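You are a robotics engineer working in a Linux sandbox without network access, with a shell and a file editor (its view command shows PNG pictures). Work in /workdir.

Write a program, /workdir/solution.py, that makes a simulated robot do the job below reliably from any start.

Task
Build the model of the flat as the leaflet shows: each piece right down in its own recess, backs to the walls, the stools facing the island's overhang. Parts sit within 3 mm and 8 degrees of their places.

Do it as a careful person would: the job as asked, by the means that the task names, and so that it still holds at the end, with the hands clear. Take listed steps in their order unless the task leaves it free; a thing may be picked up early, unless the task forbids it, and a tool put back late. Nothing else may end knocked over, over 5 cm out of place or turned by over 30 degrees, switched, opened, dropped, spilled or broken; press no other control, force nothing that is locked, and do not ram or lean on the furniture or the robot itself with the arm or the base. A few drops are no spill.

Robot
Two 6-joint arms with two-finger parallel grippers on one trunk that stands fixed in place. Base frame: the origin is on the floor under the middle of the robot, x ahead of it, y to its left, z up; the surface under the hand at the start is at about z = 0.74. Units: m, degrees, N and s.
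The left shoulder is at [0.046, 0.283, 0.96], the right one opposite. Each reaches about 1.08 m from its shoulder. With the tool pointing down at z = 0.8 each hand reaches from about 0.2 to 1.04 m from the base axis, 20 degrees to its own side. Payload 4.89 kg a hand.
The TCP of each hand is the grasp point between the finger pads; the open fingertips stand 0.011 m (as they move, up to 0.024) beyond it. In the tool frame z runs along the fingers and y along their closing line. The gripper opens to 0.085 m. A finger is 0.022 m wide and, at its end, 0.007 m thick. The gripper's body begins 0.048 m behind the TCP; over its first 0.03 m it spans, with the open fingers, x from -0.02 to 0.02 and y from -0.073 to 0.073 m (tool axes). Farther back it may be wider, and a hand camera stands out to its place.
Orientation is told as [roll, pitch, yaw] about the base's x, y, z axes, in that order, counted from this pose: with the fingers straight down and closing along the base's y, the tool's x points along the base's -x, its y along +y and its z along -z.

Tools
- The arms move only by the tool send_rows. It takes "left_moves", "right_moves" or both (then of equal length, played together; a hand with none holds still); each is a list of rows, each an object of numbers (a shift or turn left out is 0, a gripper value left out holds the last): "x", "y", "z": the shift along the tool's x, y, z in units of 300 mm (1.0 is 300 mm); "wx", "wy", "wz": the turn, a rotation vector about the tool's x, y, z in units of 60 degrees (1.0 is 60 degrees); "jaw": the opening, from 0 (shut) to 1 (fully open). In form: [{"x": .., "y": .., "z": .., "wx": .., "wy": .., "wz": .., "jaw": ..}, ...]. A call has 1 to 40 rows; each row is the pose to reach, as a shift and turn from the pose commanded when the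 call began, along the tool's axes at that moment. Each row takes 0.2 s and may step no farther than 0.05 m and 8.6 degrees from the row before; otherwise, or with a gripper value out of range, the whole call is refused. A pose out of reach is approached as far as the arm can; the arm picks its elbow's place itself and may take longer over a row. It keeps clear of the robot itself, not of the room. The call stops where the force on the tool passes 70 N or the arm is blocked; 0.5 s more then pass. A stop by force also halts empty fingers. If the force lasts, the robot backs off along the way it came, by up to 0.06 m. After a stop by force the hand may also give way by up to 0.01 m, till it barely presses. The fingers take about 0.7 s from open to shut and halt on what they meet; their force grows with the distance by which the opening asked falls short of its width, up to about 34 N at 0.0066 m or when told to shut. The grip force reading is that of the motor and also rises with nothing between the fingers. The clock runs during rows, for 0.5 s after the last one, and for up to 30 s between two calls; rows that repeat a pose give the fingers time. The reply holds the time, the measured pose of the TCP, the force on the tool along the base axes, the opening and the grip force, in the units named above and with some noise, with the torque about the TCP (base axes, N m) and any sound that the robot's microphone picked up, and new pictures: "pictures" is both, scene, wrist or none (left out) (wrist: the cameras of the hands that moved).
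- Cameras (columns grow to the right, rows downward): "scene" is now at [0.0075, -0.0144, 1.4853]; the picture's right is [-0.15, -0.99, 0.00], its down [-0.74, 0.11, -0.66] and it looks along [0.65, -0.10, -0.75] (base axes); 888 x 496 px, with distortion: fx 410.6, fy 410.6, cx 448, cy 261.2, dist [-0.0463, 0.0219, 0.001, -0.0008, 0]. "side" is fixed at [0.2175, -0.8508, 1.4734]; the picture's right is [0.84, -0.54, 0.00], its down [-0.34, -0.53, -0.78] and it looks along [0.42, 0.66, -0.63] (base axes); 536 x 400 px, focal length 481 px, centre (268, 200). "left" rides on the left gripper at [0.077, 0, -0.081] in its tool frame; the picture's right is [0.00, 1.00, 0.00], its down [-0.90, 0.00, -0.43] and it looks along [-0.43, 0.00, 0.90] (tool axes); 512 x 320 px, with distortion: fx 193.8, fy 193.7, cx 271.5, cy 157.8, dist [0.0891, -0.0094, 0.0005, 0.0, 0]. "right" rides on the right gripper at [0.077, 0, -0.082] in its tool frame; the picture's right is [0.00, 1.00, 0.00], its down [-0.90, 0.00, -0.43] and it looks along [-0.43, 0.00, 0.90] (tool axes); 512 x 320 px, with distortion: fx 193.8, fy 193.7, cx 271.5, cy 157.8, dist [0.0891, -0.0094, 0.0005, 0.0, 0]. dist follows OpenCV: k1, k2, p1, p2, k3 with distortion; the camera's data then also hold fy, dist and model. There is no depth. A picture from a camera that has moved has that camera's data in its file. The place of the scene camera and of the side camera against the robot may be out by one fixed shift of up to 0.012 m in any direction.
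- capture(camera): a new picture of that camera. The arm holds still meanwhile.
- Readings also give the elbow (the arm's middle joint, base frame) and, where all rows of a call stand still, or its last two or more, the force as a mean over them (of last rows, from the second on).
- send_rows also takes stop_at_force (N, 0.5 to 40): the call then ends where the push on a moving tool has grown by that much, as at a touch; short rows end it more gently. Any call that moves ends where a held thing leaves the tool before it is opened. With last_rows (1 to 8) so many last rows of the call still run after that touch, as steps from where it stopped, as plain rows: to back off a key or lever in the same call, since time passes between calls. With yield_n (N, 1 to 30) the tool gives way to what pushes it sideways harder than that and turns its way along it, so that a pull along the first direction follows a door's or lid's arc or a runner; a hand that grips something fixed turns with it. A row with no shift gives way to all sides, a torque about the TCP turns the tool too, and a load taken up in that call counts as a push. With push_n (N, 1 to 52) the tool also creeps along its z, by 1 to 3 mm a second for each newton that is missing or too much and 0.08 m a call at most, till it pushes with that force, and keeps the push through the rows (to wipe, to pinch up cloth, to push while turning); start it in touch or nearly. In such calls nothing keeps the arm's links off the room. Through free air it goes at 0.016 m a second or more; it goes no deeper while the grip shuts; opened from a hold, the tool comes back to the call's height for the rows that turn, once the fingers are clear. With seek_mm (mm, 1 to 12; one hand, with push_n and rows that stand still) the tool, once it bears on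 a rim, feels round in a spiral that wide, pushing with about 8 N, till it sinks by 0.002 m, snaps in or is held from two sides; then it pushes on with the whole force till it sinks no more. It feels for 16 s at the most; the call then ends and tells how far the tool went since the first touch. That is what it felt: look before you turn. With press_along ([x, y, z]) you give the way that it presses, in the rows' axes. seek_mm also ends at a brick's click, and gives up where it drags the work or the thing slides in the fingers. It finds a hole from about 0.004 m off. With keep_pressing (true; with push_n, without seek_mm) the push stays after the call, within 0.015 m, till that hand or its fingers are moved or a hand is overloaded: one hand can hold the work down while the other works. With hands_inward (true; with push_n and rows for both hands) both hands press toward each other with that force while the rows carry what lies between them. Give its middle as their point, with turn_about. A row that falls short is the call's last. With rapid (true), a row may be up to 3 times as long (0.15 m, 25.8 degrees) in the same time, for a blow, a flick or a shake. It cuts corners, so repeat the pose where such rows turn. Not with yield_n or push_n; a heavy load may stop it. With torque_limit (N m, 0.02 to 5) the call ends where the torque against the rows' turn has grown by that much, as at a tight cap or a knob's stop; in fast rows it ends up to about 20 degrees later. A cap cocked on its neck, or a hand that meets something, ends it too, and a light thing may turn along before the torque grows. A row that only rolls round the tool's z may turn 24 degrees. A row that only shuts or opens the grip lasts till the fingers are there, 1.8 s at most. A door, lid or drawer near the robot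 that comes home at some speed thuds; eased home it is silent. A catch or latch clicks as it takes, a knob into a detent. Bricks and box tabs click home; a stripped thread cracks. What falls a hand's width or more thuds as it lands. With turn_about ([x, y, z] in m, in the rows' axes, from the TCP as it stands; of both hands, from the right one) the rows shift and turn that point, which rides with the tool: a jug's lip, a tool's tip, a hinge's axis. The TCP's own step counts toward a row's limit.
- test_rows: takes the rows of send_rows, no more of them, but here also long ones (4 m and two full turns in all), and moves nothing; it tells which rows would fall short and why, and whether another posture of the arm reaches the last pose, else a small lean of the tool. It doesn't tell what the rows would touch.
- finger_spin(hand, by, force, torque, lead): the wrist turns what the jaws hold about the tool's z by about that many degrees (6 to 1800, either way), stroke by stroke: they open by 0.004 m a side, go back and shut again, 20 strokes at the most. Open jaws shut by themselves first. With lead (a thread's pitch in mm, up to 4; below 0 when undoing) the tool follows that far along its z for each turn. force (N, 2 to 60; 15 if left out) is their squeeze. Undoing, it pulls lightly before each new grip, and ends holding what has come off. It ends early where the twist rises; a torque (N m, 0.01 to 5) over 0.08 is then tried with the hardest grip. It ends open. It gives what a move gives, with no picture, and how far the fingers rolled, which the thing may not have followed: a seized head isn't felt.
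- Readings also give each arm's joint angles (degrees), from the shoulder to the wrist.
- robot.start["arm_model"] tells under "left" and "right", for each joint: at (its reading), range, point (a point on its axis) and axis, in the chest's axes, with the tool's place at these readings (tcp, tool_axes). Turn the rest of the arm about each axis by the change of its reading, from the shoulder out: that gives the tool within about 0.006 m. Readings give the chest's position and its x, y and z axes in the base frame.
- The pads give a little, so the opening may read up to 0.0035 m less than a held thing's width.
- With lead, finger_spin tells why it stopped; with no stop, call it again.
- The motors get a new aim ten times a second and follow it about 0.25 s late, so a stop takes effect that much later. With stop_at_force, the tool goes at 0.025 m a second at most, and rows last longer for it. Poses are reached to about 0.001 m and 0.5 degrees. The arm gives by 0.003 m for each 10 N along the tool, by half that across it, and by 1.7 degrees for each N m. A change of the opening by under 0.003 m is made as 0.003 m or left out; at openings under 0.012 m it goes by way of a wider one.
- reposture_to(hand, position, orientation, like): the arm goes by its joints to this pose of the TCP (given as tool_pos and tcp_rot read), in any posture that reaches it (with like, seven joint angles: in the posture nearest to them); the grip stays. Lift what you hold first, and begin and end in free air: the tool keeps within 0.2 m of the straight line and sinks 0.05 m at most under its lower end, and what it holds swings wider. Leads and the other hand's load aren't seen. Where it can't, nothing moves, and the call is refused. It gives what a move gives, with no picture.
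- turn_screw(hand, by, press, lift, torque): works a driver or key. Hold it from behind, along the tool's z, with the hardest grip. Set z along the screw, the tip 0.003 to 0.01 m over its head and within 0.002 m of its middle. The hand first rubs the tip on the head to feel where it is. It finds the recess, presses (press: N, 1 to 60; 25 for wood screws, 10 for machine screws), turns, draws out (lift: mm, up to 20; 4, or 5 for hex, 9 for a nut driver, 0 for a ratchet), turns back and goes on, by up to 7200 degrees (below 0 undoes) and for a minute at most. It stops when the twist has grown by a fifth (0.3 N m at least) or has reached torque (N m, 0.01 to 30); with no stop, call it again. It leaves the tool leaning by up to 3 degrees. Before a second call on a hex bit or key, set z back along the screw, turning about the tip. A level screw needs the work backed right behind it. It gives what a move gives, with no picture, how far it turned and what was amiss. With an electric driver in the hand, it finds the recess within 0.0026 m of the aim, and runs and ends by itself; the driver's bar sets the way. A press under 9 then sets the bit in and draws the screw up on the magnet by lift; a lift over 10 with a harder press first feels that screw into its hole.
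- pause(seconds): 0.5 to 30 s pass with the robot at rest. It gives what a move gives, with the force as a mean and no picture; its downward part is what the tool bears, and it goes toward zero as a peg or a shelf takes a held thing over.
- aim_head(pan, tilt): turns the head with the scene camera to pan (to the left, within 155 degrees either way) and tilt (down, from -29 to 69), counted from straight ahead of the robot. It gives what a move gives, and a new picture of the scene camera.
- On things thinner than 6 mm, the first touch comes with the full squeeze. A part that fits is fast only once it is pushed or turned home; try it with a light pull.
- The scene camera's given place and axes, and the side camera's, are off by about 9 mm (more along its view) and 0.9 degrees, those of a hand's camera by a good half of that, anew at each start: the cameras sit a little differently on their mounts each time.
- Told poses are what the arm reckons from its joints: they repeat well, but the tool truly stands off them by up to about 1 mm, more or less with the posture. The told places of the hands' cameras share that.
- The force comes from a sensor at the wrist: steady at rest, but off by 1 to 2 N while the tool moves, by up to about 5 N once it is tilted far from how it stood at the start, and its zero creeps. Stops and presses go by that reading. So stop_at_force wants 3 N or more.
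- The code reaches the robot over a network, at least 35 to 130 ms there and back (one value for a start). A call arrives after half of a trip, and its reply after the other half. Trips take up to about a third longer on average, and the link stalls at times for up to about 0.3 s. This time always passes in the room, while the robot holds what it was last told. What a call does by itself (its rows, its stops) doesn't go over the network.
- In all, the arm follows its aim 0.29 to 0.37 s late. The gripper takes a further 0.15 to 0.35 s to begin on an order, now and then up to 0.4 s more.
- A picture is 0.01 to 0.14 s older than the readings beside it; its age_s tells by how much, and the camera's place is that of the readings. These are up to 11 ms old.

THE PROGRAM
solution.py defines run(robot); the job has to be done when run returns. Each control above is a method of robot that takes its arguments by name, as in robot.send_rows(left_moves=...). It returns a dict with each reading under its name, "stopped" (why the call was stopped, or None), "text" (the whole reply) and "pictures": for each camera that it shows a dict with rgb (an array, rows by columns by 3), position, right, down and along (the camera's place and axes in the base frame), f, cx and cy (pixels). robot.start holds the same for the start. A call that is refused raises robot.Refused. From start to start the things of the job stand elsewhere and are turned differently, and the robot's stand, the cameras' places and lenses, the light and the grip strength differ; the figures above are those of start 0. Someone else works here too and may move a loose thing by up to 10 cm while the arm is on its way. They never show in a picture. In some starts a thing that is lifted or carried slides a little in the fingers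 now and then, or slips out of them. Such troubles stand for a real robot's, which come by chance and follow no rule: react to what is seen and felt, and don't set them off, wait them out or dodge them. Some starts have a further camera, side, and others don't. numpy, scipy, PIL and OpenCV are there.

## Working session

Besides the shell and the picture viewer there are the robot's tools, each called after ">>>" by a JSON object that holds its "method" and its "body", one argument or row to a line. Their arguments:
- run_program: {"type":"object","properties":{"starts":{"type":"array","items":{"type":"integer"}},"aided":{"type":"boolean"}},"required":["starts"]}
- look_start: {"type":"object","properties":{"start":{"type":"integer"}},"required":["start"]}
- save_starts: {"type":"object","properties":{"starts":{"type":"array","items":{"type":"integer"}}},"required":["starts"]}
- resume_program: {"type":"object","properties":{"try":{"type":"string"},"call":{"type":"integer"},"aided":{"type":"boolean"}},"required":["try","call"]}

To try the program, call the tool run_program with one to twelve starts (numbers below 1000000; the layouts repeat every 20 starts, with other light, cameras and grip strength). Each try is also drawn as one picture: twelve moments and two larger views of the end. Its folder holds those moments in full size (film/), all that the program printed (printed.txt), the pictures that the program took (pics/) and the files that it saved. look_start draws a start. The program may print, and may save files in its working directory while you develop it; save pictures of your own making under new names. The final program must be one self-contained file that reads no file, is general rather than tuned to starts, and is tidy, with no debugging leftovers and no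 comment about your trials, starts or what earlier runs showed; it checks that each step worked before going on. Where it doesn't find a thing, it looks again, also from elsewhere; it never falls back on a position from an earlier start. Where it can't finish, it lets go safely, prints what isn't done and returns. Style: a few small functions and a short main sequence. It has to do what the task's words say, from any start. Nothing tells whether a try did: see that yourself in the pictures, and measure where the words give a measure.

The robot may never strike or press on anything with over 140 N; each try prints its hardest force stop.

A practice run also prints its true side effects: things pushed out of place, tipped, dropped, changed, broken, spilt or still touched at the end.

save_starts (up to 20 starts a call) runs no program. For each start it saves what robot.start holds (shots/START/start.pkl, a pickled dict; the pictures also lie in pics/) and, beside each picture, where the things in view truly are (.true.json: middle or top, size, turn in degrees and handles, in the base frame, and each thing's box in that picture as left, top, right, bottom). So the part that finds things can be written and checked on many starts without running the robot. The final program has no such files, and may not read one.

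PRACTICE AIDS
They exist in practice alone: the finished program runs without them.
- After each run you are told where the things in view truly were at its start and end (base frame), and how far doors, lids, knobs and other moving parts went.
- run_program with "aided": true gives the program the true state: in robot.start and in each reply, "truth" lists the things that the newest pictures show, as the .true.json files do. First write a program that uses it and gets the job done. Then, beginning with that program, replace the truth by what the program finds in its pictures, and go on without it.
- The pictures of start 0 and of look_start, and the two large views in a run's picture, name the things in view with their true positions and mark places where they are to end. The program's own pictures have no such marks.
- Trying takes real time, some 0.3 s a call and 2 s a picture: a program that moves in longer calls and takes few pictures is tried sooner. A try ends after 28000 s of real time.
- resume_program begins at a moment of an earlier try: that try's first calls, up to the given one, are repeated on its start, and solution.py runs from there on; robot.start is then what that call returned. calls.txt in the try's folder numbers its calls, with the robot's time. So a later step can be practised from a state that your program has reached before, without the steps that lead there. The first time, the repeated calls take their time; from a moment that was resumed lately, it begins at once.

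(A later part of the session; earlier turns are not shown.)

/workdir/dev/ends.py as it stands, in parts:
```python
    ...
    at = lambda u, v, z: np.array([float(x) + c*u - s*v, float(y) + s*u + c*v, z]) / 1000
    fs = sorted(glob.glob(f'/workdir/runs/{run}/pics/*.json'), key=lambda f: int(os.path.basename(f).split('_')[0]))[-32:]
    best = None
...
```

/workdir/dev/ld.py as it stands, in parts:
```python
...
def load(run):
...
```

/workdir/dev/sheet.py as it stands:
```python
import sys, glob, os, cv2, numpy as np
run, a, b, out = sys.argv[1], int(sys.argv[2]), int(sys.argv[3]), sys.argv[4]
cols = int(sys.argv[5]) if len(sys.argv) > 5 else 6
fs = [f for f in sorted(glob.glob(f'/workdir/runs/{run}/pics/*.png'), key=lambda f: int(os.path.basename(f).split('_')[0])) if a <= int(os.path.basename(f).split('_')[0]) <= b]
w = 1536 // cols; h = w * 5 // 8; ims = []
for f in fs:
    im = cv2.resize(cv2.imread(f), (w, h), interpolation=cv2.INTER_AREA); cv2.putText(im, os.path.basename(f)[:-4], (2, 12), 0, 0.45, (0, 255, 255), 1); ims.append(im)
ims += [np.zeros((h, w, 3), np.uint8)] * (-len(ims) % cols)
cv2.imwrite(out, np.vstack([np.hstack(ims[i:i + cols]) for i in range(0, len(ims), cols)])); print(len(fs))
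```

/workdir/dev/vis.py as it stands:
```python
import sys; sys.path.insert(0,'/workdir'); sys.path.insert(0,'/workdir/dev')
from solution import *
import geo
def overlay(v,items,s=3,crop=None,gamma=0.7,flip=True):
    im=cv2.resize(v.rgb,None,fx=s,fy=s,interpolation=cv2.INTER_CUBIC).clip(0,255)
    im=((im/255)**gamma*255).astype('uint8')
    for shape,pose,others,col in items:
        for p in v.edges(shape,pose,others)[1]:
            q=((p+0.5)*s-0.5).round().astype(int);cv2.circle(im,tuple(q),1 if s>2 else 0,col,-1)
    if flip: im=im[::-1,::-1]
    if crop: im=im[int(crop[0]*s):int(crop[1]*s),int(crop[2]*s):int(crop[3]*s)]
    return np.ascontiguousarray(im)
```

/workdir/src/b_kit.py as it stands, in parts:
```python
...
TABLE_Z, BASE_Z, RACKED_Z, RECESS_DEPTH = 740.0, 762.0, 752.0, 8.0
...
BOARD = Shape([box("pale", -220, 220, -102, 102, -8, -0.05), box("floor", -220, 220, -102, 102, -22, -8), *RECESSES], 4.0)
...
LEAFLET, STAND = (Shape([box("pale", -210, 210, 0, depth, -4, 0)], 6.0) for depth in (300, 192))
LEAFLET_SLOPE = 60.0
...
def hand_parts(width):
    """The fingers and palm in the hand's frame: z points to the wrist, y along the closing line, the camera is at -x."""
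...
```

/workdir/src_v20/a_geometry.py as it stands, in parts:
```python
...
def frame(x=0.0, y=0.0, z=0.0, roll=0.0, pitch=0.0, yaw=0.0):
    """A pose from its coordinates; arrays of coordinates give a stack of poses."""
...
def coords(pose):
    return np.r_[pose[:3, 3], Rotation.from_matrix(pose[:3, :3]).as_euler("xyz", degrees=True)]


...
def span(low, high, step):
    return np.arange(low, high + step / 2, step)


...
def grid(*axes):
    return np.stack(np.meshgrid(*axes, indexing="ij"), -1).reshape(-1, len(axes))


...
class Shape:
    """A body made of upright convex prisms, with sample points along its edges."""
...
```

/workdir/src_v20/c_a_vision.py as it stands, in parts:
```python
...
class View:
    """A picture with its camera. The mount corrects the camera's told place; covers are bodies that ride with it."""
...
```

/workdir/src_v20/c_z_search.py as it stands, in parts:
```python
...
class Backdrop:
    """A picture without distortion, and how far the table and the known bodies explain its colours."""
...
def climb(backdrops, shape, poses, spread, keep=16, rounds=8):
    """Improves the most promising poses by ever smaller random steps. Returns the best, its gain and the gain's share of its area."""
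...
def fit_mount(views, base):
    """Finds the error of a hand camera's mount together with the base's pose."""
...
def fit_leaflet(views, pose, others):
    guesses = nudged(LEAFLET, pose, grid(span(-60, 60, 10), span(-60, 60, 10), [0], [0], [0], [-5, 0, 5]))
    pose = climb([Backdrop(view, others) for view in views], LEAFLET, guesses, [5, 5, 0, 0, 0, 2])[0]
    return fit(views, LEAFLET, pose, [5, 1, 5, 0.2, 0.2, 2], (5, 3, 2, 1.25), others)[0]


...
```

```bash
cd /workdir; sed -n 331,640p src/e_job.py; cat src/f_main.py src/y_spy.py src/z_drop.py; cat build.sh
```

```text
def hover(scene, arm, height):
    """The hand pose that holds the piece level over its recess; a wall's foot then shows against the slot."""
    _, aside, above = (inv(arm.held) @ arm.camera @ arm.mount)[:3, 3]
    return scene.base @ arm.piece.recess @ frame(0, is_wall(arm.piece.kind) * aside * min(height, 30) / above, height) @ inv(arm.held)


def insert(arm, recess):
    """Dips one corner into the recess, slides it into the recess's corner, and rights the piece while it sinks. Tells whether it went home."""
    held, (length, width) = arm.held, SIZE[arm.piece.kind]
    end = -1 if held[0, 0] > -0.5 else 1
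    corner = frame(end * length / 2, width / 2, 0)
    roll, pitch = (11, 1.6) if is_wall(arm.piece.kind) else (7, np.clip(np.degrees(5.5 / length), 2, 7))

    def hand(inside_x, inside_y, z, rolled=1.0, pitched=1.0):
        return recess @ corner @ frame(-end * inside_x, -inside_y, z, -roll * rolled, end * pitch * pitched) @ inv(held @ corner)

    def height():
        return (inv(recess) @ arm.pose @ held @ corner)[2, 3]

    arm.send(arm.path(arm.pose, hand(2.5, 2.5, 9)) + [hand(2.5, 2.5, z) for z in (7, 5, 4, 3, 2, 1, 0, -1, -2, -3, -4)], stop_at_force=3)
    touch, dip = height(), 0.5 - min(width * np.sin(np.radians(roll)), length * np.sin(np.radians(pitch)))
    note("   touch", round(touch, 1), round(dip, 1))
    if touch > 6:
        return False
    held = frame(z=-max(0, touch - dip)) @ held
    z, low = min(touch, dip) - 0.6, 2.5 - RECESS_DEPTH
    slide = [hand(inset, inset, z) for inset in (1.5, 0.5, -0.5, -1.5, -1.5)]
    sink = [hand(-1.5, -1.5, z + (low - z) * t, 1 - t) for t in (0.2, 0.4, 0.6, 0.8, 1)]
    right = [hand(-1.5, -1.5 + t, low, 0, 1 - t) for t in (0.25, 0.5, 0.75, 1)]
    if arm.send(slide + sink + right, stop_at_force=12):
        note("   jam", round(height(), 1))
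        return False
    arm.send([hand(-0.7, -0.5, low - k, 0, 0) for k in range(1, 9)], stop_at_force=7)
    note("   down", round(height(), 1))
    return height() < 2 - RECESS_DEPTH


def place(scene, piece, arm, held, opening):
    """Takes a standing piece to its recess and sets it in."""
    note("grip", piece.kind, arm.side, coords(held), opening)
    grasp_view, low = pick(scene, arm, piece, held, opening), 18 if is_wall(piece.kind) else 14
    gripped = arm.held
    arm.rise(16, 6)
    for _ in range(2):
        scene.travel(arm, hover(scene, arm, low))
        measure(scene, arm, grasp_view, gripped)
        arm.move(hover(scene, arm, max(low, (arm.pose @ arm.held)[2, 3] - BASE_Z)), stride=5, hold=0)
        arm.move(hover(scene, arm, low), stride=5, hold=2, stop_at_force=6)
        if insert(arm, measure(scene, arm, grasp_view, gripped)):
            release(arm)
            piece.placed = True
            return
        arm.rise(20, 6)
    raise Trouble("it does not go into its recess")


# ---------------------------------------------------------------- setting things right

STANCES = [frame(), frame(roll=90), frame(roll=-90), frame(roll=180), frame(pitch=90), frame(pitch=-90)]


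@dataclass
class Grip:
    merit: float
    hand: np.ndarray
    width: float
    opening: float


def free_place(scene, arm, piece, grip, stance):
    """A pose on bare table, in this stance, where the hand can leave the piece and from where it can go on to its recess; None if there is none."""
    shape, others, count = piece.shape, scene.bodies(piece), 3000
    middles = RANDOM.uniform(scene.rim.min(0), scene.rim.max(0), (count, 3))
    goals = frame(*middles.T[:2], 0, 0, 0, RANDOM.uniform(0, 360, count)) @ frame(*-carry(stance, shape.middle)[:2]) @ resting(shape, stance)
    onward = np.any([(np.abs(other.stretch(middles) - 500) < 220) & (other.stretch(scene.seat(piece)[:3, 3]) < 780) for other in scene.arms], axis=0)
    goals = goals[onward & arm.reaches(goals @ grip.hand, 1000) & arm.reaches(goals @ grip.hand @ frame(z=45))]
    goals = goals[Ground(others, 10).gap(goals @ grip.hand, hand_cloud(grip.opening)) > -1]
    points = cloud([(shape.low, shape.high)], 25)
    room = np.max([margin * (Ground(others, margin).gap(goals, points) > -1) for margin in (20, 35, 50, 70, 90)], axis=0)
    room = np.minimum(room, 2 * inside(scene.rim, carry(goals, shape.corners)).min(1) - 80)
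    hands, start = goals @ grip.hand, arm.pose if arm.piece else piece.pose @ grip.hand
    cost = norm((hands - start)[:, :3, 3], axis=1) + np.abs(arm.posture(hands)[1] - arm.posture(start)[1]) - 250 * np.log(np.maximum(room, 1))
    return goals[room > 10][cost[room > 10].argmin()] if (room > 10).any() else None


def set_down(scene, arm, goal):
    """Carries the held piece to the goal, lowers it till it touches and lets go."""
    arm.rise(16, 6)
    scene.travel(arm, goal @ inv(arm.held))
    arm.move(frame(z=14) @ goal @ inv(arm.held), stride=5, hold=0, stop_at_force=6)
    arm.send([frame(z=z) @ goal @ inv(arm.held) for z in span(-8, 12, 1.25)[::-1]], stop_at_force=4)
    note("   set down", coords(arm.pose @ arm.held))
    release(arm)


def grips(shape, situations, play=12):
    """Grips on a shape, the best first. In each situation, a pose of the shape with the ground round it, the hand points downward and is clear."""
    poses, count, found = np.array([pose for pose, _ in situations]), 12000, []
    for axis in np.flatnonzero(shape.high - shape.low < 81):
        width, tips = (shape.high - shape.low)[axis], RANDOM.uniform(shape.low - 3, shape.high + 3, (count, 3))
        tips[:, axis], opening = shape.middle[axis], min(85, width + play)
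        across = (frame(yaw=90), frame(), frame(roll=90))[axis] @ frame(pitch=RANDOM.uniform(0, 360, count), yaw=RANDOM.choice([0, 180], count))
        hands = frame(*tips.T) @ across @ frame(z=tip_depth(width))
        hands = hands[tilt(poses[:, None] @ hands).max(0) < 70]
        pads = carry(hands, grid([1.3 - width / 2, width / 2 - 1.3], span(-10, 10, 2.5), span(1, 25, 2.5) - tip_depth(width))[:, [1, 0, 2]])
        touch = np.any([((pads >= low) & (pads <= high)).all(2) for low, high in shape.bounds], axis=0)
        area = 6.25 * np.logical_and(*np.split(touch, 2, axis=1)).sum(1)
        merit = np.log(np.clip(area, 1, 250)) - np.square(tilt(poses[:, None] @ hands) / 50).sum(0) - norm(hands[:, :3, 3] - shape.middle, axis=1) / 150
        best, wide = np.flatnonzero(area > 25), hand_cloud(opening)
        points = np.vstack([hand_cloud(width + 3), wide, *(wide[::3] + [0, 0, back] for back in (20, 45, 80, 120))])
        for some in (points[::9], points):
            for pose, ground in situations:
                best = best[ground.gap(pose @ hands[best], some) > 1]
            best = best[np.argsort(-merit[best])[:1500]]
        best = best[in_parts(lambda part: shape.gap(carry(part, points)).min(1), hands[best], 100) > 1]
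        found += [Grip(merit[i], hands[i], width, opening) for i in best]
    return sorted(found, key=lambda grip: -grip.merit)


def take(scene, arm, piece, grip):
    """Takes a piece in any attitude, coming in along the fingers."""
    scene.travel(arm, piece.pose @ grip.hand @ frame(z=120), grip.opening, hold=0)
    arm.move(piece.pose @ grip.hand @ frame(z=120), stride=15, hold=0)
    arm.move(piece.pose @ grip.hand @ frame(z=45), stride=5, hold=1, stop_at_force=8)
    grasp(arm, piece, inv(grip.hand), grip.width)


def turn_over(scene, piece, stance, ground, play):
    """Moves a piece to a free place and leaves it in this stance. Tells whether one hand could do that."""
    found = grips(piece.shape, [(piece.pose, ground), (resting(piece.shape, stance), Ground([], 0))], play)
    options = [(grip, arm) for grip in found[:600] for arm in scene.arms if arm.reaches(piece.pose @ grip.hand @ frame(z=[0, 120]), 950).all()]
    for grip, arm in sorted(options, key=lambda option: 0.3 * option[1].parked + 0.3 * (option[0].width > 60) - option[0].merit)[:12]:
        goal = free_place(scene, arm, piece, grip, stance)
        if goal is not None:
            note("turn", piece.kind, arm.side, round(grip.merit, 2), "hand", coords(piece.pose @ grip.hand), "to", coords(goal @ grip.hand), grip.width, play)
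            scene.use(arm)
            take(scene, arm, piece, grip)
            set_down(scene, arm, goal)
            return True
    return False


def meeting(scene, piece, left, right, ground):
    """A pose of the piece, low over the table, at which both hands have these grips and lean apart alike; None if there is none."""
    up, side = unit(left.hand[:3, 2] + right.hand[:3, 2]), unit(left.hand[:3, 2] - right.hand[:3, 2])
    attitude = np.eye(4)
    attitude[:3, :3] = np.cross(side, up), side, up
    poses = frame(*grid(span(440, 680, 30), span(-120, 120, 40), [900]).T) @ attitude @ frame(*-piece.shape.middle)
    points = np.vstack([cloud([(piece.shape.low, piece.shape.high)], 15), carry(left.hand, hand_cloud(85)), carry(right.hand, hand_cloud(85))])
    poses = frame(z=25 - ground.gap(poses, points)) @ poses
    poses = poses[np.all([arm.reaches(poses @ grip.hand @ frame(z=back)) for arm, grip in zip(scene.arms, (left, right)) for back in (0, 120)], axis=0)]
    middles = carry(poses, piece.shape.middle)
    return poses[np.argmax(np.minimum(inside(scene.rim, middles), 150) - middles[:, 2] - np.abs(middles[:, 1]) / 5)] if len(poses) else None


def hand_over(scene, piece, ground, play):
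    """Stands a long piece up: one hand lifts it as it lies, and the other takes it from there by its top. Tells whether there was a way."""
    firsts = grips(piece.shape, [(piece.pose, ground)], play)
    firsts = [grip for grip in firsts if grip.merit > 3.5 and any(arm.reaches(piece.pose @ grip.hand @ frame(z=[0, 120]), 950).all() for arm in scene.arms)]
    seconds = [grip for grip in grips(piece.shape, [(frame(z=TABLE_Z), Ground([], 0))], 30) if grip.merit > 3.5]
    firsts, seconds = firsts[::1 + len(firsts) // 150], seconds[::1 + len(seconds) // 150]
    pairs = [(a, b, np.degrees(np.arccos(np.clip(a.hand[:3, 2] @ b.hand[:3, 2], -1, 1)))) for a in firsts for b in seconds]
    pairs = sorted((pair for pair in pairs if 60 < pair[2] < 115), key=lambda pair: (pair[2] / 80) ** 2 - pair[0].merit - pair[1].merit)
    bodies = {grip.width: Shape(hand_parts(min(85, grip.width + 12)) + hand_parts(grip.width) + CAMERA_AND_WRIST, 99) for grip in firsts}
    clouds = {grip.width: np.vstack([hand_cloud(grip.opening), hand_cloud(grip.width)]) for grip in seconds}
    around = Ground(scene.bodies(piece), 20)
    for a, b, _ in pairs[:6000]:
        local, points = inv(a.hand) @ b.hand, clouds[b.width]
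        if bodies[a.width].hides(carry(local, points), carry(local, points + [0, 0, 60]), 10).any():
            continue
        for giver, taker in (scene.arms, scene.arms[::-1]):
            pose = meeting(scene, piece, *(a, b)[::giver.sign], around) if giver.reaches(piece.pose @ a.hand @ frame(z=[0, 120]), 950).all() else None
            if pose is None:
                continue
            note("hand over", giver.side, round(a.merit, 1), round(b.merit, 1), a.width, coords(piece.pose @ a.hand), coords(pose @ a.hand), coords(pose @ b.hand))
            scene.use(giver)
            take(scene, giver, piece, a)
            giver.rise(16, 6)
            scene.travel(giver, pose @ inv(giver.held), hold=0)
            giver.move(pose @ inv(giver.held), stride=8, hold=2)
            piece.pose = giver.pose @ giver.held
            take(scene, taker, piece, b)
            release(giver)
            giver.back_off(60)
            put_down(scene, taker)
            return True
    return False


def drag(scene, piece):
    """Presses the shut fingers on a piece and draws it some way to where it has more room."""
    shape, others = piece.shape, scene.bodies(piece)
    ground, points = Ground(others, 0), cloud([(shape.low, shape.high)], 8)
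    middle = carry(piece.pose, shape.middle)
    spots = middle + np.insert(RANDOM.normal(size=(40, 2)) * np.linspace(0, 22, 40)[:, None], 2, 150, 1)
    spots[:, 2] -= 300 * shape.entries(carry(inv(piece.pose), spots), carry(inv(piece.pose), spots - [0, 0, 300])).min(1)
    options = []
    for heading in span(0, 350, 10):
        shifts = frame(yaw=heading) @ frame(x=span(0, 200, 5)) @ frame(yaw=-heading)
        gaps = ground.gap(shifts @ piece.pose, points)
        clear = (gaps > min(gaps[0], 0) - 3) & (inside(scene.rim, carry(shifts, middle)) > 70)
        shifts = shifts[:np.argmin(np.r_[clear, False])]
        if len(shifts) > 3:
            room = [min(30, clearance(carry(shift @ piece.pose, points[::3]), others)) - i / 5 for i, shift in enumerate(shifts)]
            options.append((max(room) + len(shifts) / 10 + RANDOM.normal(0, 2), shifts[:np.clip(np.argmax(room) + 1, 4, 17)]))
    around, hand = Ground(others, 3), hand_cloud(0)
    for _, shifts in sorted(options, key=lambda option: -option[0]):
        for spot, arm in product(spots[spots[:, 2] > TABLE_Z], sorted(scene.arms, key=lambda arm: arm.parked)):
            hands = shifts[:, None] @ frame(*spot[:2], spot[2] + tip_depth(0), 0, 0, span(0, 330, 30))
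            free = arm.reaches(hands).all(0) & (around.gap(hands, hand) > -1).all(0)
            if free.any():
                hands = hands[:, np.argmin(np.abs(arm.posture(hands[0])[1]) + 999 * ~free)]
                note("drag", piece.kind, arm.side, coords(hands[0]), (hands[-1] - hands[0])[:2, 3])
                scene.use(arm)
                scene.travel(arm, frame(z=50) @ hands[0], 0, hold=0)
                arm.move(frame(z=20) @ hands[0], stride=10, hold=0, stop_at_force=6)
                arm.send([frame(z=z) @ hands[0] for z in span(-10, 18, 2)[::-1]], stop_at_force=4)
                arm.send([shift @ arm.pose for shift in np.repeat(shifts, 2, 0)], push_n=5)
                arm.rise(40)
                piece.pose, piece.racked = shifts[-1] @ piece.pose, False
                return
    raise Trouble("no grip on it is free")


def set_right(scene, piece):
    """Stands up a piece that lies, leans or is out of reach; failing that, turns it part way, or at least moves it clear of the rest."""
    stances = STANCES[1:3] if is_wall(piece.kind) else [STANCES[i] for i in (4, 5, 1, 2)]
    for margin, play in ((2, 12), (0, 6), (-3, 5)):
        ground = Ground(scene.bodies(piece), margin)
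        if turn_over(scene, piece, STANCES[0], ground, play) or play == 12 and SIZE[piece.kind][0] > 60 and hand_over(scene, piece, ground, play):
            return
        if any(turn_over(scene, piece, stance, ground, play) for stance in stances):
            return
    drag(scene, piece)


def put_down(scene, arm):
    """Leaves the held piece on a free place, upright if the grip allows."""
    scene.use(arm)
    for stance in STANCES:
        goal = free_place(scene, arm, arm.piece, Grip(0, inv(arm.held), arm.width, min(85, arm.width + 12)), stance)
        if goal is not None:
            return set_down(scene, arm, goal)
    raise Trouble("there is no room to put it down")


def free_hands(scene):
    """Puts down whatever a hand still holds: on a free place or, failing that, straight below."""
    for arm in scene.arms:
        with suppress(Trouble):
            if arm.piece:
                arm.sag += 0.4 * SIZE[arm.piece.kind][0]  # it may have swung in the fingers
                put_down(scene, arm)
        with suppress(Trouble):
            if arm.piece:
                drop = carry(arm.pose @ arm.held, arm.piece.shape.corners)[:, 2].min() - TABLE_Z + 5
                arm.send(arm.path(arm.pose, frame(z=-drop) @ arm.pose, max(4, drop / 38)), stop_at_force=4)
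                release(arm)


def advance(scene, piece):
    """Does the next thing that a piece needs. Walls in the way of furniture come out first, and after failures it tries another way."""
    walls = [] if is_wall(piece.kind) else [other for other in scene.neighbours(piece, piece.pose, scene.seat(piece)) if is_wall(other.kind)]
    if walls:
        piece = walls[-1]
        piece.pose, piece.placed = scene.seat(piece), False
    scene.doubt(scene.neighbours(piece, piece.pose))
    piece.unsure, usual = True, piece.failures % 3 < 2
    grip = usual and tilt(piece.pose) < 8 and not scene.on_base(piece) and choose_grip(scene, piece)
    if grip:
        place(scene, piece, *grip)
    elif usual or tilt(piece.pose) < 40:
        set_right(scene, piece)
    else:
        drag(scene, piece)


def next_piece(scene):
    """The last piece that may have moved since it was looked at, else the first that is not yet in its recess."""
    pieces = [piece for piece in scene.pieces if piece.effort < 30]
    return next(iter([piece for piece in pieces[::-1] if piece.unsure] + [piece for piece in pieces if not piece.placed]), None)


def build(scene):
    """Looks at one piece after another. A piece is worked on when its turn has come, or when it lies about on the base."""
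    for _ in range(500):
        piece = next_piece(scene)
        if piece is None:
            return
        try:
            scene.locate(piece)
            piece.unsure = False
            if piece is next_piece(scene) or not piece.placed and scene.on_base(piece):
                piece.effort += 1
                advance(scene, piece)
                piece.failures = 0
        except (Trouble, ValueError, cv2.error) as trouble:  # a fit that finds no edges at all raises the latter two
            note(f"TROUBLE {piece.kind}: {trouble}")
            print(f"Setback with the {piece.kind}: {trouble}.")
            free_hands(scene)
            scene.doubt(scene.pieces)
            piece.failures += 1
            piece.effort += 15 if isinstance(trouble, Lost) else 1


def run(robot):
    scene = Scene(robot)
    try:
        scene.overview()
        for arm in scene.arms:
            scene.calibrate(arm)
        scene.survey()
        build(scene)
        scene.doubt(scene.pieces)
        build(scene)
    except Trouble as trouble:
        print("Stopped:", trouble)
    for arm in scene.arms:
        with suppress(Trouble):
            if scene.base is not None:
                scene.park(arm)
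    missing = [piece.kind for piece in scene.pieces if piece.unsure or not piece.placed]
    print("Not in place: " + ", ".join(missing) if missing else "All pieces sit in their recesses.")



import pickle, time, traceback, warnings, resource
warnings.simplefilter('ignore')
np.set_printoptions(suppress=True, linewidth=220, precision=1)
TRUTHS, LAST, NOTES, EVENTS, FILES = [], {}, [], [], {}
def write(line):
    NOTES.append(line)
    if FILES: FILES['notes'].write(line + '\n'); FILES['notes'].flush()
def note(*a): write(f"{LAST.get('time',0):6.1f} " + ' '.join(map(str, a)))
_calibrate, MOUNTS = Scene.calibrate, ({}, {}, {})
def calibrate(self, arm):
    _calibrate(self, arm)
    for table, value in zip(MOUNTS, (arm.mount, self.base, arm.camera)): table[arm.side] = value
    pickle.dump(MOUNTS, open('mounts.pkl', 'wb')); pickle.dump(self.leaflet, open('leaflet.pkl', 'wb'))
Scene.calibrate = calibrate
def true_kind(name): return name.replace('model ', '').replace(' model', '')
def note_truth(piece, pose, inspection, expected):
    names = {id(s): k for k, s in [*SHAPES.items(), ('board', BOARD), ('leaflet', LEAFLET), ('stand', STAND), *zip(('rack0', 'rack1'), RACKS)]}
    EVENTS.append(dict(kind=piece.kind, pose=pose, expected=expected, placed=piece.placed, pics=[len(TRUTHS) - 2, len(TRUTHS) - 1], others=[(names[id(s)], p) for s, p in inspection.others]))
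    T = [t for e in TRUTHS[-2:] for t in e or [] if true_kind(t['name']) == piece.kind]
    if T:
        c = carry(pose, piece.shape.middle); t = min(T, key=lambda t: norm(np.array(t['centre']) * 1000 - c)); EVENTS[-1]['truth'] = t
        note('   truth', c - np.array(t['centre']) * 1000, 'yaw', round(wrap(coords(pose)[5] - t['yaw'])), 'tilt', round(tilt(pose)), t.get('tilt', 0))
    if FILES: pickle.dump(EVENTS, open('events.pkl', 'wb'))
_follow = Arm.follow
def follow(self, poses, width=None, **options):
    try: _follow(self, poses, width, **options)
    except Trouble as t:
        if 'short' in str(t): note('      short: at', coords(self.pose), 'end', coords(poses[-1]), LAST[self.side + '_joint angles'], LAST['text'][:120].replace('\n', ' '))
        raise
Arm.follow = follow
class Spy:
    def __init__(s, robot): s.r = robot; s.start = robot.start; s.Refused = robot.Refused; LAST.update(robot.start)
    def __getattr__(s, name):
        def call(**k):
            r = getattr(s.r, name)(**k)
            if name in ('capture', 'aim_head'):
                cam = k.get('camera', 'scene'); TRUTHS.append(r.get('truth'))
                pickle.dump(dict(cam=cam, pic=r['pictures'][cam], truth=r.get('truth'), state={q: v for q, v in LAST.items() if q not in ('pictures', 'truth', 'arm_model', 'text')}), FILES['log']); FILES['log'].flush()
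                write(f'        pic {len(TRUTHS) - 1}')
            if name not in ('capture', 'test_rows'):
                LAST.update(r)
                side = 'left' if 'left_moves' in k else 'right'
                if r['stopped']: note('      stop', r['stopped'][:170], r[side + '_ft_force'])
            return r
        return call
def spied(main):
    def run(robot):
        t = time.process_time(); FILES.update(notes=open('notes.txt', 'w'), log=open('log.pks', 'wb'))
        try: main(Spy(robot))
        except Exception:
            write(traceback.format_exc()); print(traceback.format_exc()[-700:])
        finally:
            print('cpu', round(time.process_time() - t), 'MB', resource.getrusage(0).ru_maxrss // 1024, 'troubles', sum('TROUBLE' in n for n in NOTES))
    return run
DEV = np.random.default_rng()
_travel, LEFT = Scene.travel, {}
def travel(self, arm, target, width=None, hold=2):
    n = LEFT.get(id(arm.piece), 0)
    if arm.piece and n < 2 and DEV.random() < (0.1 if n else 0.35 if is_wall(arm.piece.kind) else 0.15):
        LEFT[id(arm.piece)] = n + 1
        poses = plan_route(arm, target, Ground(self.bodies(arm.piece), 8), self.rim, arm.width); k = int(DEV.integers(0, len(poses)))
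        arm.follow(poses[:k]); w = arm.width; piece = arm.piece; arm.piece = None
        arm.send((poses[k:] + poses[-1:] * 3)[:3], w + 7)
        piece.pose = arm.pose @ arm.held; note('DROP', piece.kind, coords(piece.pose), k, len(poses))
        arm.grip(w + 12)
        raise Trouble('dropped')
    _travel(self, arm, target, width, hold)
Scene.travel = travel
run = spied(run)
#!/bin/bash
cd /workdir/src; cat a_*.py b_*.py c_*.py d_*.py e_*.py f_*.py y_spy.py ${1:-z_dev.py} > ../solution.py
```

```bash
cd /workdir; ls runs/030_start136/pics | grep png | sort -n | awk -F_ '{printf "%s ", $0}' | sed 's/.png//g' | cut -c1-300; echo; grep -c capture runs/030_start136/calls.txt; awk '$2>1560 && $2<2000' runs/030_start136/calls.txt | awk '{printf "%s:%s:%s ", $1,$2,substr($4,1,4)}'; echo; cat runs/030_start136/pics/$(ls runs/030_start136/pics | grep json | sort -n | sed -n 100p)
```

```text
000_left 000_right 000_scene 000_side 006_scene 010_left 012_left 015_left 017_left 021_right 024_right 026_right 029_right 032_right 034_right 037_right 039_right 042_right 044_right 047_right 049_right 052_right 056_left 058_left 061_left 063_left 066_left 068_left 072_right 075_right 078_right 08

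540
692:1562.0:send 693:1562.1:capt 694:1566.3:send 695:1569.9:send 696:1572.1:send 697:1573.3:send 698:1575.0:send 699:1578.2:send 700:1578.3:capt 701:1582.7:send 702:1582.8:capt 703:1589.1:send 704:1589.2:capt 705:1593.7:send 706:1593.8:capt 707:1599.9:send 708:1601.3:send 709:1601.6:capt 710:1603.7:send 711:1605.7:send 712:1607.3:send 713:1607.4:capt 714:1608.8:send 715:1610.7:send 716:1612.3:send 717:1615.2:send 718:1615.4:capt 719:1619.8:send 720:1619.9:capt 721:1627.7:send 722:1627.8:capt 723:1632.0:send 724:1632.2:capt 725:1641.0:send 726:1641.2:capt 727:1643.8:send 728:1643.9:capt 729:1646.5:send 730:1646.7:capt 731:1650.5:send 732:1650.6:capt 733:1653.2:send 734:1653.4:capt 735:1656.0:send 736:1656.1:capt 737:1660.0:send 738:1660.1:capt 739:1662.7:send 740:1662.9:capt 741:1665.5:send 742:1665.6:capt 743:1668.4:send 744:1671.9:send 745:1672.0:capt 746:1674.6:send 747:1674.7:capt 748:1677.5:send 749:1677.6:capt 750:1681.4:send 751:1681.5:capt 752:1684.2:send 753:1684.3:capt 754:1686.9:send 755:1687.0:capt 756:1704.5:send 757:1704.6:capt 758:1709.0:send 759:1709.1:capt 760:1716.2:send 761:1716.3:capt 762:1720.8:send 763:1720.9:capt 764:1725.9:send 765:1726.0:capt 766:1730.4:send 767:1730.5:capt 768:1735.5:send 769:1735.6:capt 770:1740.0:send 771:1740.1:capt 772:1744.2:send 773:1744.3:capt 774:1748.7:send 775:1748.8:capt 776:1755.1:send 777:1758.7:send 778:1758.8:capt 779:1763.2:send 780:1763.3:capt 781:1767.9:send 782:1768.0:capt 783:1772.5:send 784:1772.5:capt 785:1776.9:send 786:1777.0:capt 787:1781.4:send 788:1781.5:capt 789:1785.2:send 790:1785.3:capt 791:1789.7:send 792:1789.8:capt 793:1793.4:send 794:1793.5:capt 795:1798.0:send 796:1798.0:capt 797:1802.1:send 798:1802.2:capt 799:1806.6:send 800:1806.7:capt 801:1810.7:send 802:1810.8:capt 803:1815.3:send 804:1815.4:capt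 805:1819.7:send 806:1819.8:capt 807:1824.2:send 808:1824.3:capt 809:1827.9:send 810:1828.0:capt 811:1832.4:send 812:1832.5:capt 813:1836.3:send 814:1836.4:capt 815:1840.8:send 816:1841.0:capt 817:1844.8:send 818:1844.9:capt 819:1849.4:send 820:1849.5:capt 821:1855.1:send 822:1855.2:capt 823:1858.5:send 824:1858.6:capt 825:1863.0:send 826:1864.5:send 827:1864.6:capt 828:1866.0:send 829:1868.0:send 830:1869.4:send 831:1869.5:capt 832:1871.0:send 833:1872.6:send 834:1874.0:send 835:1876.9:send 836:1877.0:capt 837:1881.5:send 838:1881.6:capt 839:1889.3:send 840:1889.5:capt 841:1892.1:send 842:1892.2:capt 843:1894.8:send 844:1894.9:capt 845:1898.8:send 846:1898.9:capt 847:1901.7:send 848:1901.8:capt 849:1904.5:send 850:1904.6:capt 851:1908.4:send 852:1908.5:capt 853:1911.1:send 854:1911.3:capt 855:1913.9:send 856:1914.0:capt 857:1917.1:send 858:1920.5:send 859:1920.6:capt 860:1923.2:send 861:1923.3:capt 862:1925.9:send 863:1926.0:capt 864:1929.8:send 865:1930.0:capt 866:1932.5:send 867:1932.7:capt 868:1935.3:send 869:1935.4:capt 870:1966.1:send 871:1966.2:capt 872:1968.8:send 873:1968.9:capt 874:1971.5:send 875:1971.6:capt 876:1975.5:send 877:1975.5:capt 878:1978.2:send 879:1978.2:capt 880:1980.8:send 881:1980.9:capt 882:1984.5:send 883:1988.9:send 884:1989.0:capt 885:1991.7:send 886:1991.8:capt 887:1994.4:send 888:1994.5:capt 889:1998.3:send 890:1998.5:capt 
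{"position": [0.6203, -0.1128, 0.8942], "right": [-0.9986, 0.0523, -0.0043], "down": [0.0454, 0.9015, 0.4303], "along": [0.0264, 0.4295, -0.9027], "f": 193.8, "cx": 271.5, "cy": 157.8, "fy": 193.7, "dist": [0.0891, -0.0094, 0.0005, 0.0, 0], "model": "radial", "age_s": 0.018}
```

```bash
cd /workdir; ls dev; cat dev/un.py; cat dev/nt; cat dev/go; cat src/z_probe.py src/z_redo.py src/z_doubt.py; nproc; free -g | head -2
```

```text
ba.py
ba0.pkl
cal.py
cal7.pkl
colours.pkl
core0.py
core1.py
cs.py
dims.py
elev.py
endcheck.py
ends.py
ev.py
exp1.py
explore_lib.py
fake.py
geo.py
go
hist.py
ld.py
lg.py
nt
pick.py
racktest.py
rev.py
sheet.py
show.py
sub.py
t1.py
t2.py
t3.py
tr.py
un.py
v.py
vis.py
w3.py
w4.py
w5.py
w6.py
w7.py
w8.py
# views of an unaided run from its saved pictures, with the mounts of a logged run of the same start
import json, glob, pickle
from ld import *
def uview(run, k, logged):
    f = glob.glob(f'/workdir/runs/{run}/pics/{k:03d}_*.json')[0]; side = f[:-5].split('_')[-1]
    mounts, bases, cams = pickle.load(open(f'/workdir/runs/{logged}/mounts.pkl', 'rb'))
    j = json.load(open(f)); j['rgb'] = cv2.imread(f[:-4] + 'png')[..., ::-1]
    v = View(j, mounts[side]); v.hand = v.told @ inv(cams[side]); v.covers = [(Shape(hand_parts(85), 50), v.hand)]
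    return v
#!/bin/bash
# notes of a run between two times, compact
awk -v a=${2:-0} -v b=${3:-99999} '/^ *pic/{p=$2; next} ($1+0>=a && $1+0<=b && $2!="best"){gsub(/the force on the tool changed by as much as was asked.*as far along as[^[]*/,"force "); gsub(/ +/," "); print "p" p, substr($0,1,150)}' /workdir/runs/$1/notes.txt
#!/bin/bash
# runs a script from stdin with the dev helpers loaded
cd /workdir; (echo "import sys; sys.path.insert(0,'/workdir/dev')"; echo "from ld import *"; cat) > /tmp/go_$$.py; python /tmp/go_$$.py "$@"; rm /tmp/go_$$.py
def rows_for(arm, poses):
    steps = inv(arm.pose) @ np.array(poses)
    values = np.c_[FLIP * steps[:, :3, 3] / 300, FLIP * Rotation.from_matrix(steps[:, :3, :3]).as_rotvec(degrees=True) / 60]
    return [dict(zip(("x", "y", "z", "wx", "wy", "wz"), row)) for row in values.tolist()]
def run(robot):
    arms = [Arm(robot, 'left'), Arm(robot, 'right')]
    out = []
    for arm in arms:
        arm.move(frame(330, 560 * arm.sign, 1060), hold=0)
    for arm in arms[::-1]:
        for yaw in (0, 45, 90, 135, 180, -45, -90, -135) if arm.sign < 0 else (0, 90, -90):
            arm.move(frame(500, 150 * arm.sign, 1150), hold=0)
            arm.move(frame(500, 150 * arm.sign, 1150, 0, 0, -arm.sign * yaw), hold=0)
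            for y in (450, 300, 200, 100, 0, -100, -200):
                for z in (775, 905, 1050):
                    poses = [frame(x, arm.sign * y, z, 0, 0, -arm.sign * yaw) for x in range(400, 110, -10)]
                    try: r = robot.test_rows(**{arm.side + '_moves': rows_for(arm, poses)})
                    except robot.Refused as e: r = {'text': 'REFUSED ' + str(e)}
                    out.append((arm.side, y, z, yaw, poses, {k: v for k, v in r.items() if k not in ('pictures', 'truth')}))
        arm.move(frame(330, 560 * arm.sign, 1060), hold=0)
    pickle.dump(out, open('probe.pkl', 'wb'))
    print(out[0][-1]['text'][:900])
# after the final look, pretends that one piece of furniture does not sit till it has been gripped again
DEV = np.random.default_rng()
_sits, _build, _grasp, FAKE = Scene.sits, build, grasp, {'n': 0}
def sits(self, piece, pose): return _sits(self, piece, pose) and piece is not FAKE.get('piece')
Scene.sits = sits
def grasp(arm, piece, held, width):
    _grasp(arm, piece, held, width)
    if piece is FAKE.get('piece'): FAKE['piece'] = None
def build(scene):
    _build(scene)
    FAKE['n'] += 1; note('BUILT', FAKE['n'])
    if FAKE['n'] == 2:
        piece = FAKE['piece'] = scene.pieces[int(DEV.choice([0, 1, 2, 3, 5, 6]))]
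        note('FAKE', piece.kind); print('fake', piece.kind)
        piece.unsure = True
        _build(scene)
run = spied(run)


_measure, DICE, DONE = measure, np.random.default_rng(), set()
def measure(scene, arm, grasp_view, gripped):
    recess = _measure(scene, arm, grasp_view, gripped)
    if id(arm.piece) not in DONE:
        DONE.add(id(arm.piece))
        if DICE.uniform() < (0.4 if is_wall(arm.piece.kind) else 0.1):
            raise Trouble("forced doubt")
    return recess
run = spied(run)
2
               total        used        free      shared  buff/cache   available
Mem:               3           0           3           0           0           3
```

```bash
cd /workdir; python dev/sheet.py 030_start136 690 735 view/s136a.png 4; python dev/sheet.py 030_start136 755 840 view/s136b.png 6; cat dev/ld.py; ls -d runs/*start16 runs/*start36 runs/*start56 runs/*start76 runs/*start116 2>/dev/null
```

```text
13
36
import sys; sys.path.insert(0,'/workdir/dev')
from vis import *
import pickle,re,time,os,solution
NAMED={**SHAPES,'board':BOARD,'leaflet':LEAFLET,'stand':STAND,**dict(zip(('rack0','rack1'),RACKS))}
def stream(path):
    f=open(path,'rb'); out=[]
    while True:
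        try: out.append(pickle.load(f))
        except Exception: return out
def load(run):
    d=f'/workdir/runs/{run}/'
    L=pickle.load(open(d+'log.pkl','rb')) if os.path.exists(d+'log.pkl') else stream(d+'log.pks'); E=pickle.load(open(d+'events.pkl','rb'))
    if os.path.exists(d+'mounts.pkl'): M,B,C=pickle.load(open(d+'mounts.pkl','rb'))
    else:
        M={};C={};B={};pic=0
        for l in open(d+'notes.txt'):
            w=l.split()
            if w[0]=='pic': pic=int(w[1])
            a=[np.array(x.split(),float) for x in re.findall(r'\[(.*?)\]',l)] if w[1] in('mount','align') else None
            if w[1]=='mount': M[w[2]],B[w[2]],_=fit_mount([View(L[i]['pic']) for i in range(pic-3,pic+1)],frame(*a[1]))
            if w[1]=='align': C[w[2]]=frame(*a[0])
        pickle.dump((M,B,C),open(d+'mounts.pkl','wb'))
    def view(i):
        e=L[i]; sd=e['cam']; v=View(e['pic'],M.get(sd,np.eye(4)))
        if sd in C:
            v.hand=v.told@inv(C[sd]); v.covers=[(Shape(hand_parts(e['state'][sd+'_gripper_width']*1000),50),v.hand)]
        return v
    for e in E: e['others']=[(NAMED[n],p) for n,p in e['others']]
    return L,view,E,B
def crop(v,point,items,half=(45,70),s=4,gamma=0.7):
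    im=overlay(v,items,s,None,gamma,flip=False); u,w=v.pixels(carry(inv(v.pose),np.array(point,float)))
    im=np.pad(im,((half[0]*s*4,)*2,(half[1]*s*4,)*2,(0,0))); u=int(np.clip(u,0,511)*s)+half[1]*s*4; w=int(np.clip(w,0,319)*s)+half[0]*s*4
    return np.ascontiguousarray(im[w-half[0]*s:w+half[0]*s,u-half[1]*s:u+half[1]*s][::-1,::-1])
solution.note=lambda *a:None
runs/018_start16
runs/023_start56
runs/025_start116
```

View /workdir/view/s136a.png

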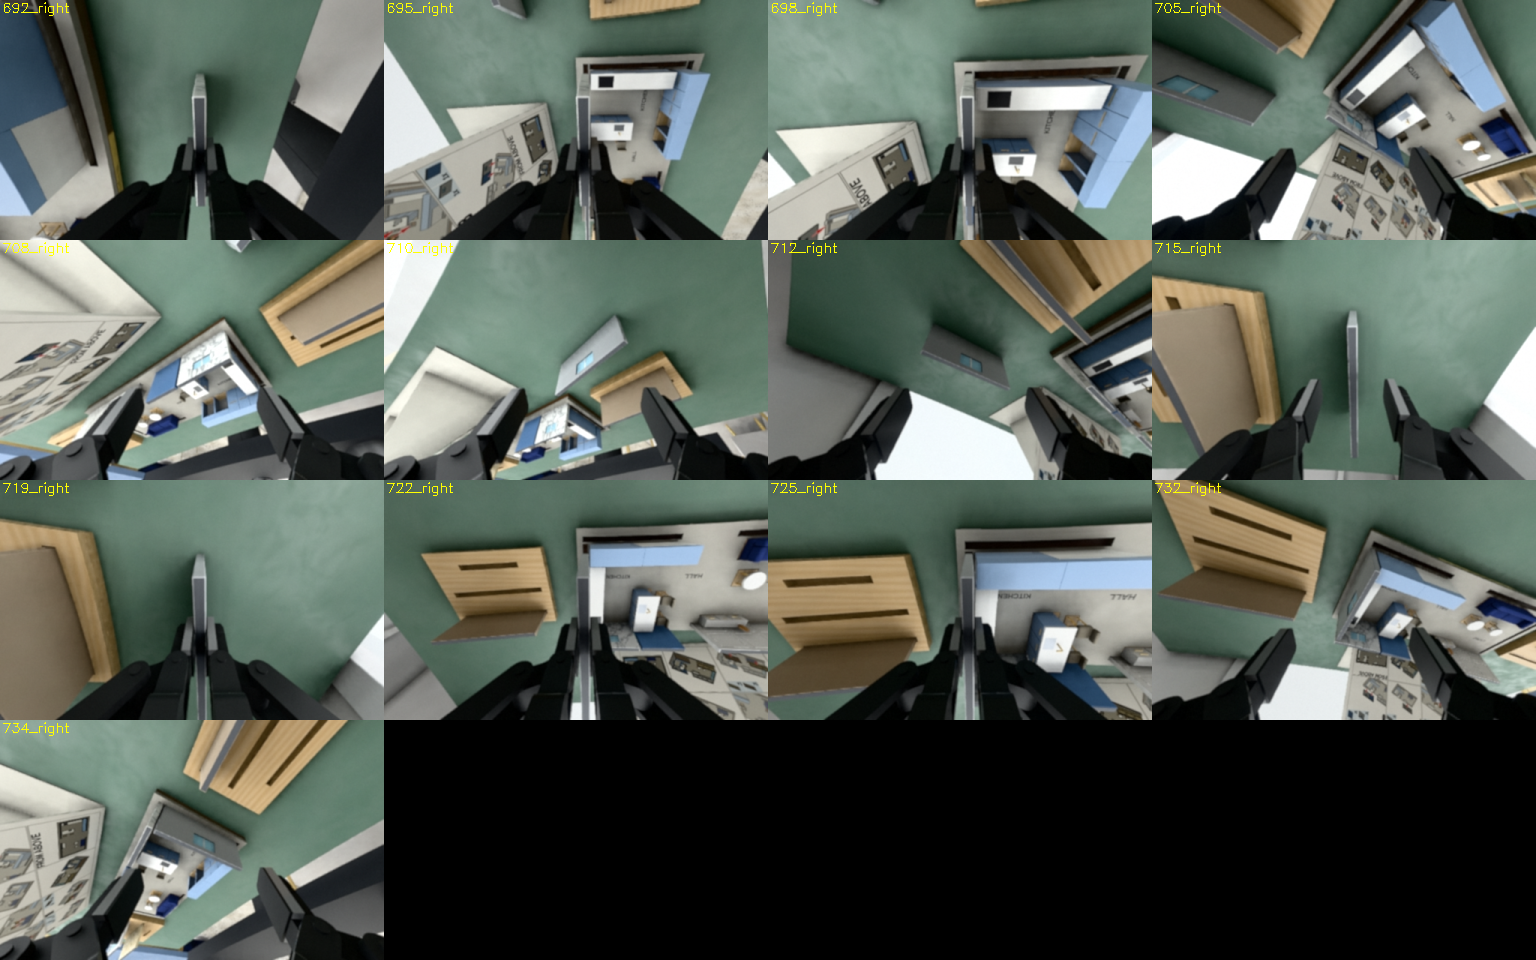

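View /workdir/view/s136b.png

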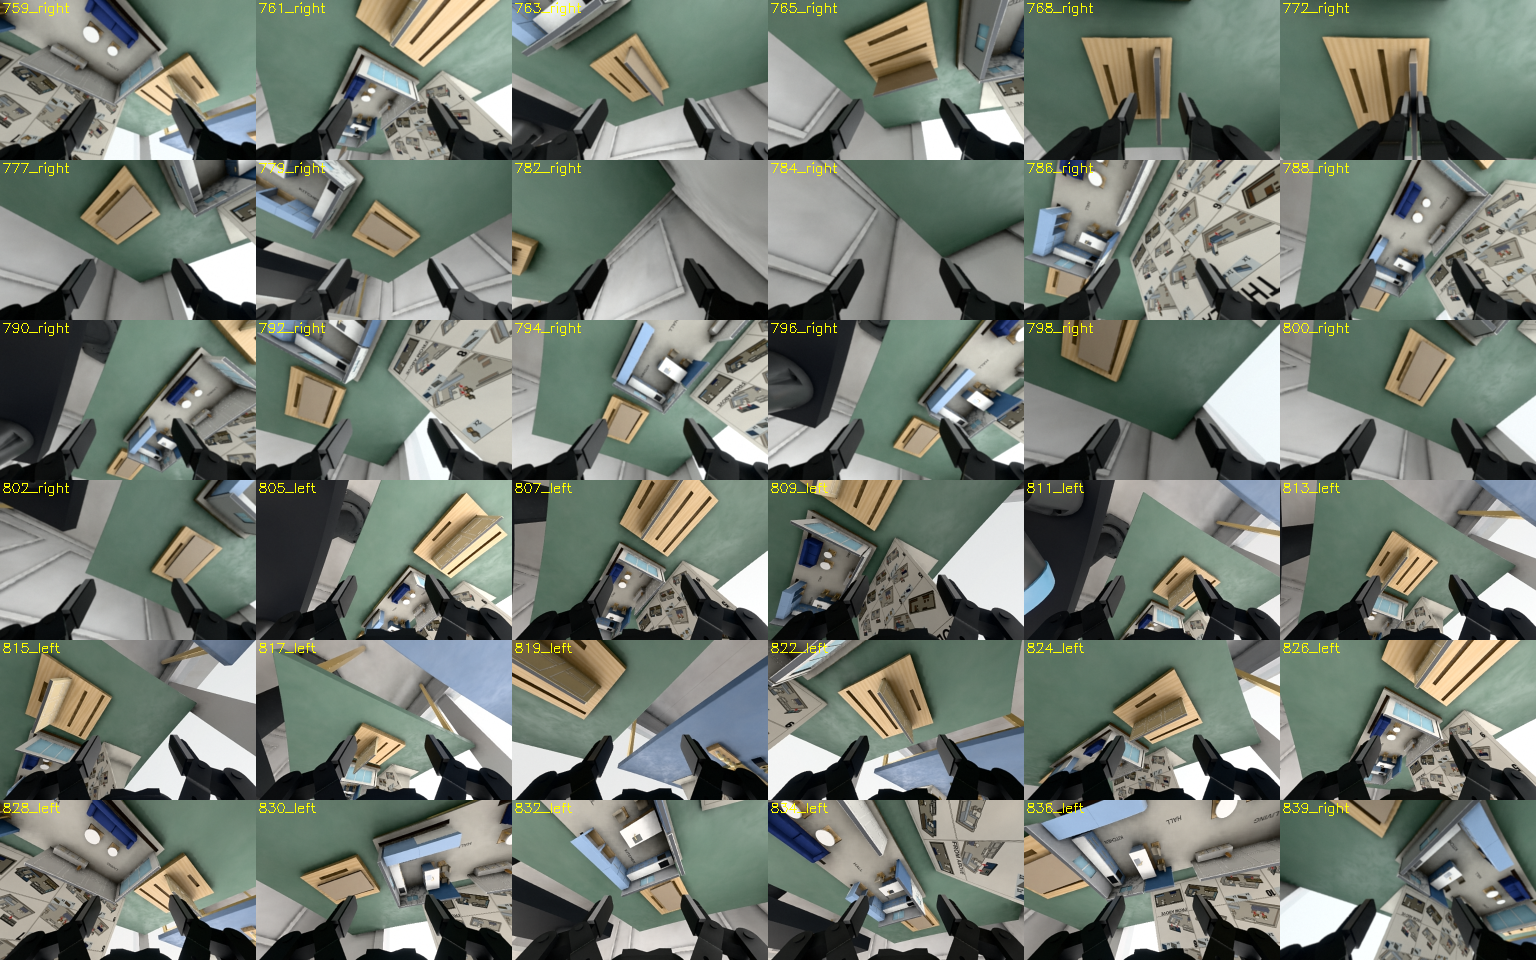

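```bash
cd /workdir; cat dev/vis.py | head -40; cat > dev/un2.py <<'EOF'
# views of an unaided run from its saved pictures; the mounts are fitted from its calibration pictures
import json, glob, pickle, os
from ld import *
def upic(run, k):
    f = glob.glob(f'/workdir/runs/{run}/pics/{k:03d}_*.json')[0]
    j = json.load(open(f)); j['rgb'] = cv2.imread(f[:-4] + 'png')[..., ::-1]
    return f[:-5].split('_')[-1], j
def unumbers(run):
    return sorted({int(os.path.basename(f).split('_')[0]) for f in glob.glob(f'/workdir/runs/{run}/pics/*.json') if 'scene' not in f and not os.path.basename(f).startswith('000')})
def urun(run, base):
    path = f'/workdir/runs/{run}/umounts.pkl'
    if not os.path.exists(path):
        ks, M = unumbers(run), {}
        for four in (ks[:4], ks[4:8]):
            side = upic(run, four[0])[0]; views = [View(upic(run, k)[1]) for k in four]
            mount, b, agree = fit_mount(views, base); print(side, coords(mount).round(1), coords(b).round(1), agree)
            M[side] = mount; M['base'] = b
            for v in views: v.pose = v.told @ mount
            behind = b @ frame(*grid(span(-200, 200, 20), span(110, 330, 20), [TABLE_Z + 4 - BASE_Z], [LEAFLET_SLOPE], [0], [0]).T)
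            M['leaflet'] = fit_leaflet(views, climb([Backdrop(v, [(BOARD, b)]) for v in views], LEAFLET, behind, [10, 10, 0, 0, 0, 0])[0], [(BOARD, b)])
        pickle.dump(M, open(path, 'wb'))
    M = pickle.load(open(path, 'rb')); C = pickle.load(open('/workdir/runs/023_start56/mounts.pkl', 'rb'))[2]
    def view(k, width=85):
        side, j = upic(run, k); v = View(j, M[side]); v.hand = v.told @ inv(C[side]); v.covers = [(Shape(hand_parts(width), 50), v.hand)]
        return v
    return view, M
EOF
dev/go <<'EOF'
from un2 import *
np.set_printoptions(suppress=True, precision=2, linewidth=200)
view,M=urun('030_start136', frame(551,-93,762,0,0,-3-90+0))
print(coords(M['base']), coords(inv(M['base'])@M['leaflet']))
EOF
```

```text
import sys; sys.path.insert(0,'/workdir'); sys.path.insert(0,'/workdir/dev')
from solution import *
import geo
def overlay(v,items,s=3,crop=None,gamma=0.7,flip=True):
    im=cv2.resize(v.rgb,None,fx=s,fy=s,interpolation=cv2.INTER_CUBIC).clip(0,255)
    im=((im/255)**gamma*255).astype('uint8')
    for shape,pose,others,col in items:
        for p in v.edges(shape,pose,others)[1]:
            q=((p+0.5)*s-0.5).round().astype(int);cv2.circle(im,tuple(q),1 if s>2 else 0,col,-1)
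    if flip: im=im[::-1,::-1]
    if crop: im=im[int(crop[0]*s):int(crop[1]*s),int(crop[2]*s):int(crop[3]*s)]
    return np.ascontiguousarray(im)
left [ 1.4  1.2 -5.3 -1.   0.3  0.9] [552.  -94.  762.6   0.    0.  -93.4] 0.9294486171193568
right [ 3.7  1.2  7.2 -0.3 -0.1  0.5] [549.9 -93.  761.6   0.   -0.  -93.3] 0.8358769751139669
[549.9  -92.98 761.63   0.    -0.   -93.32] [-71.38 150.93 -20.13  60.    -0.81   4.54]
```

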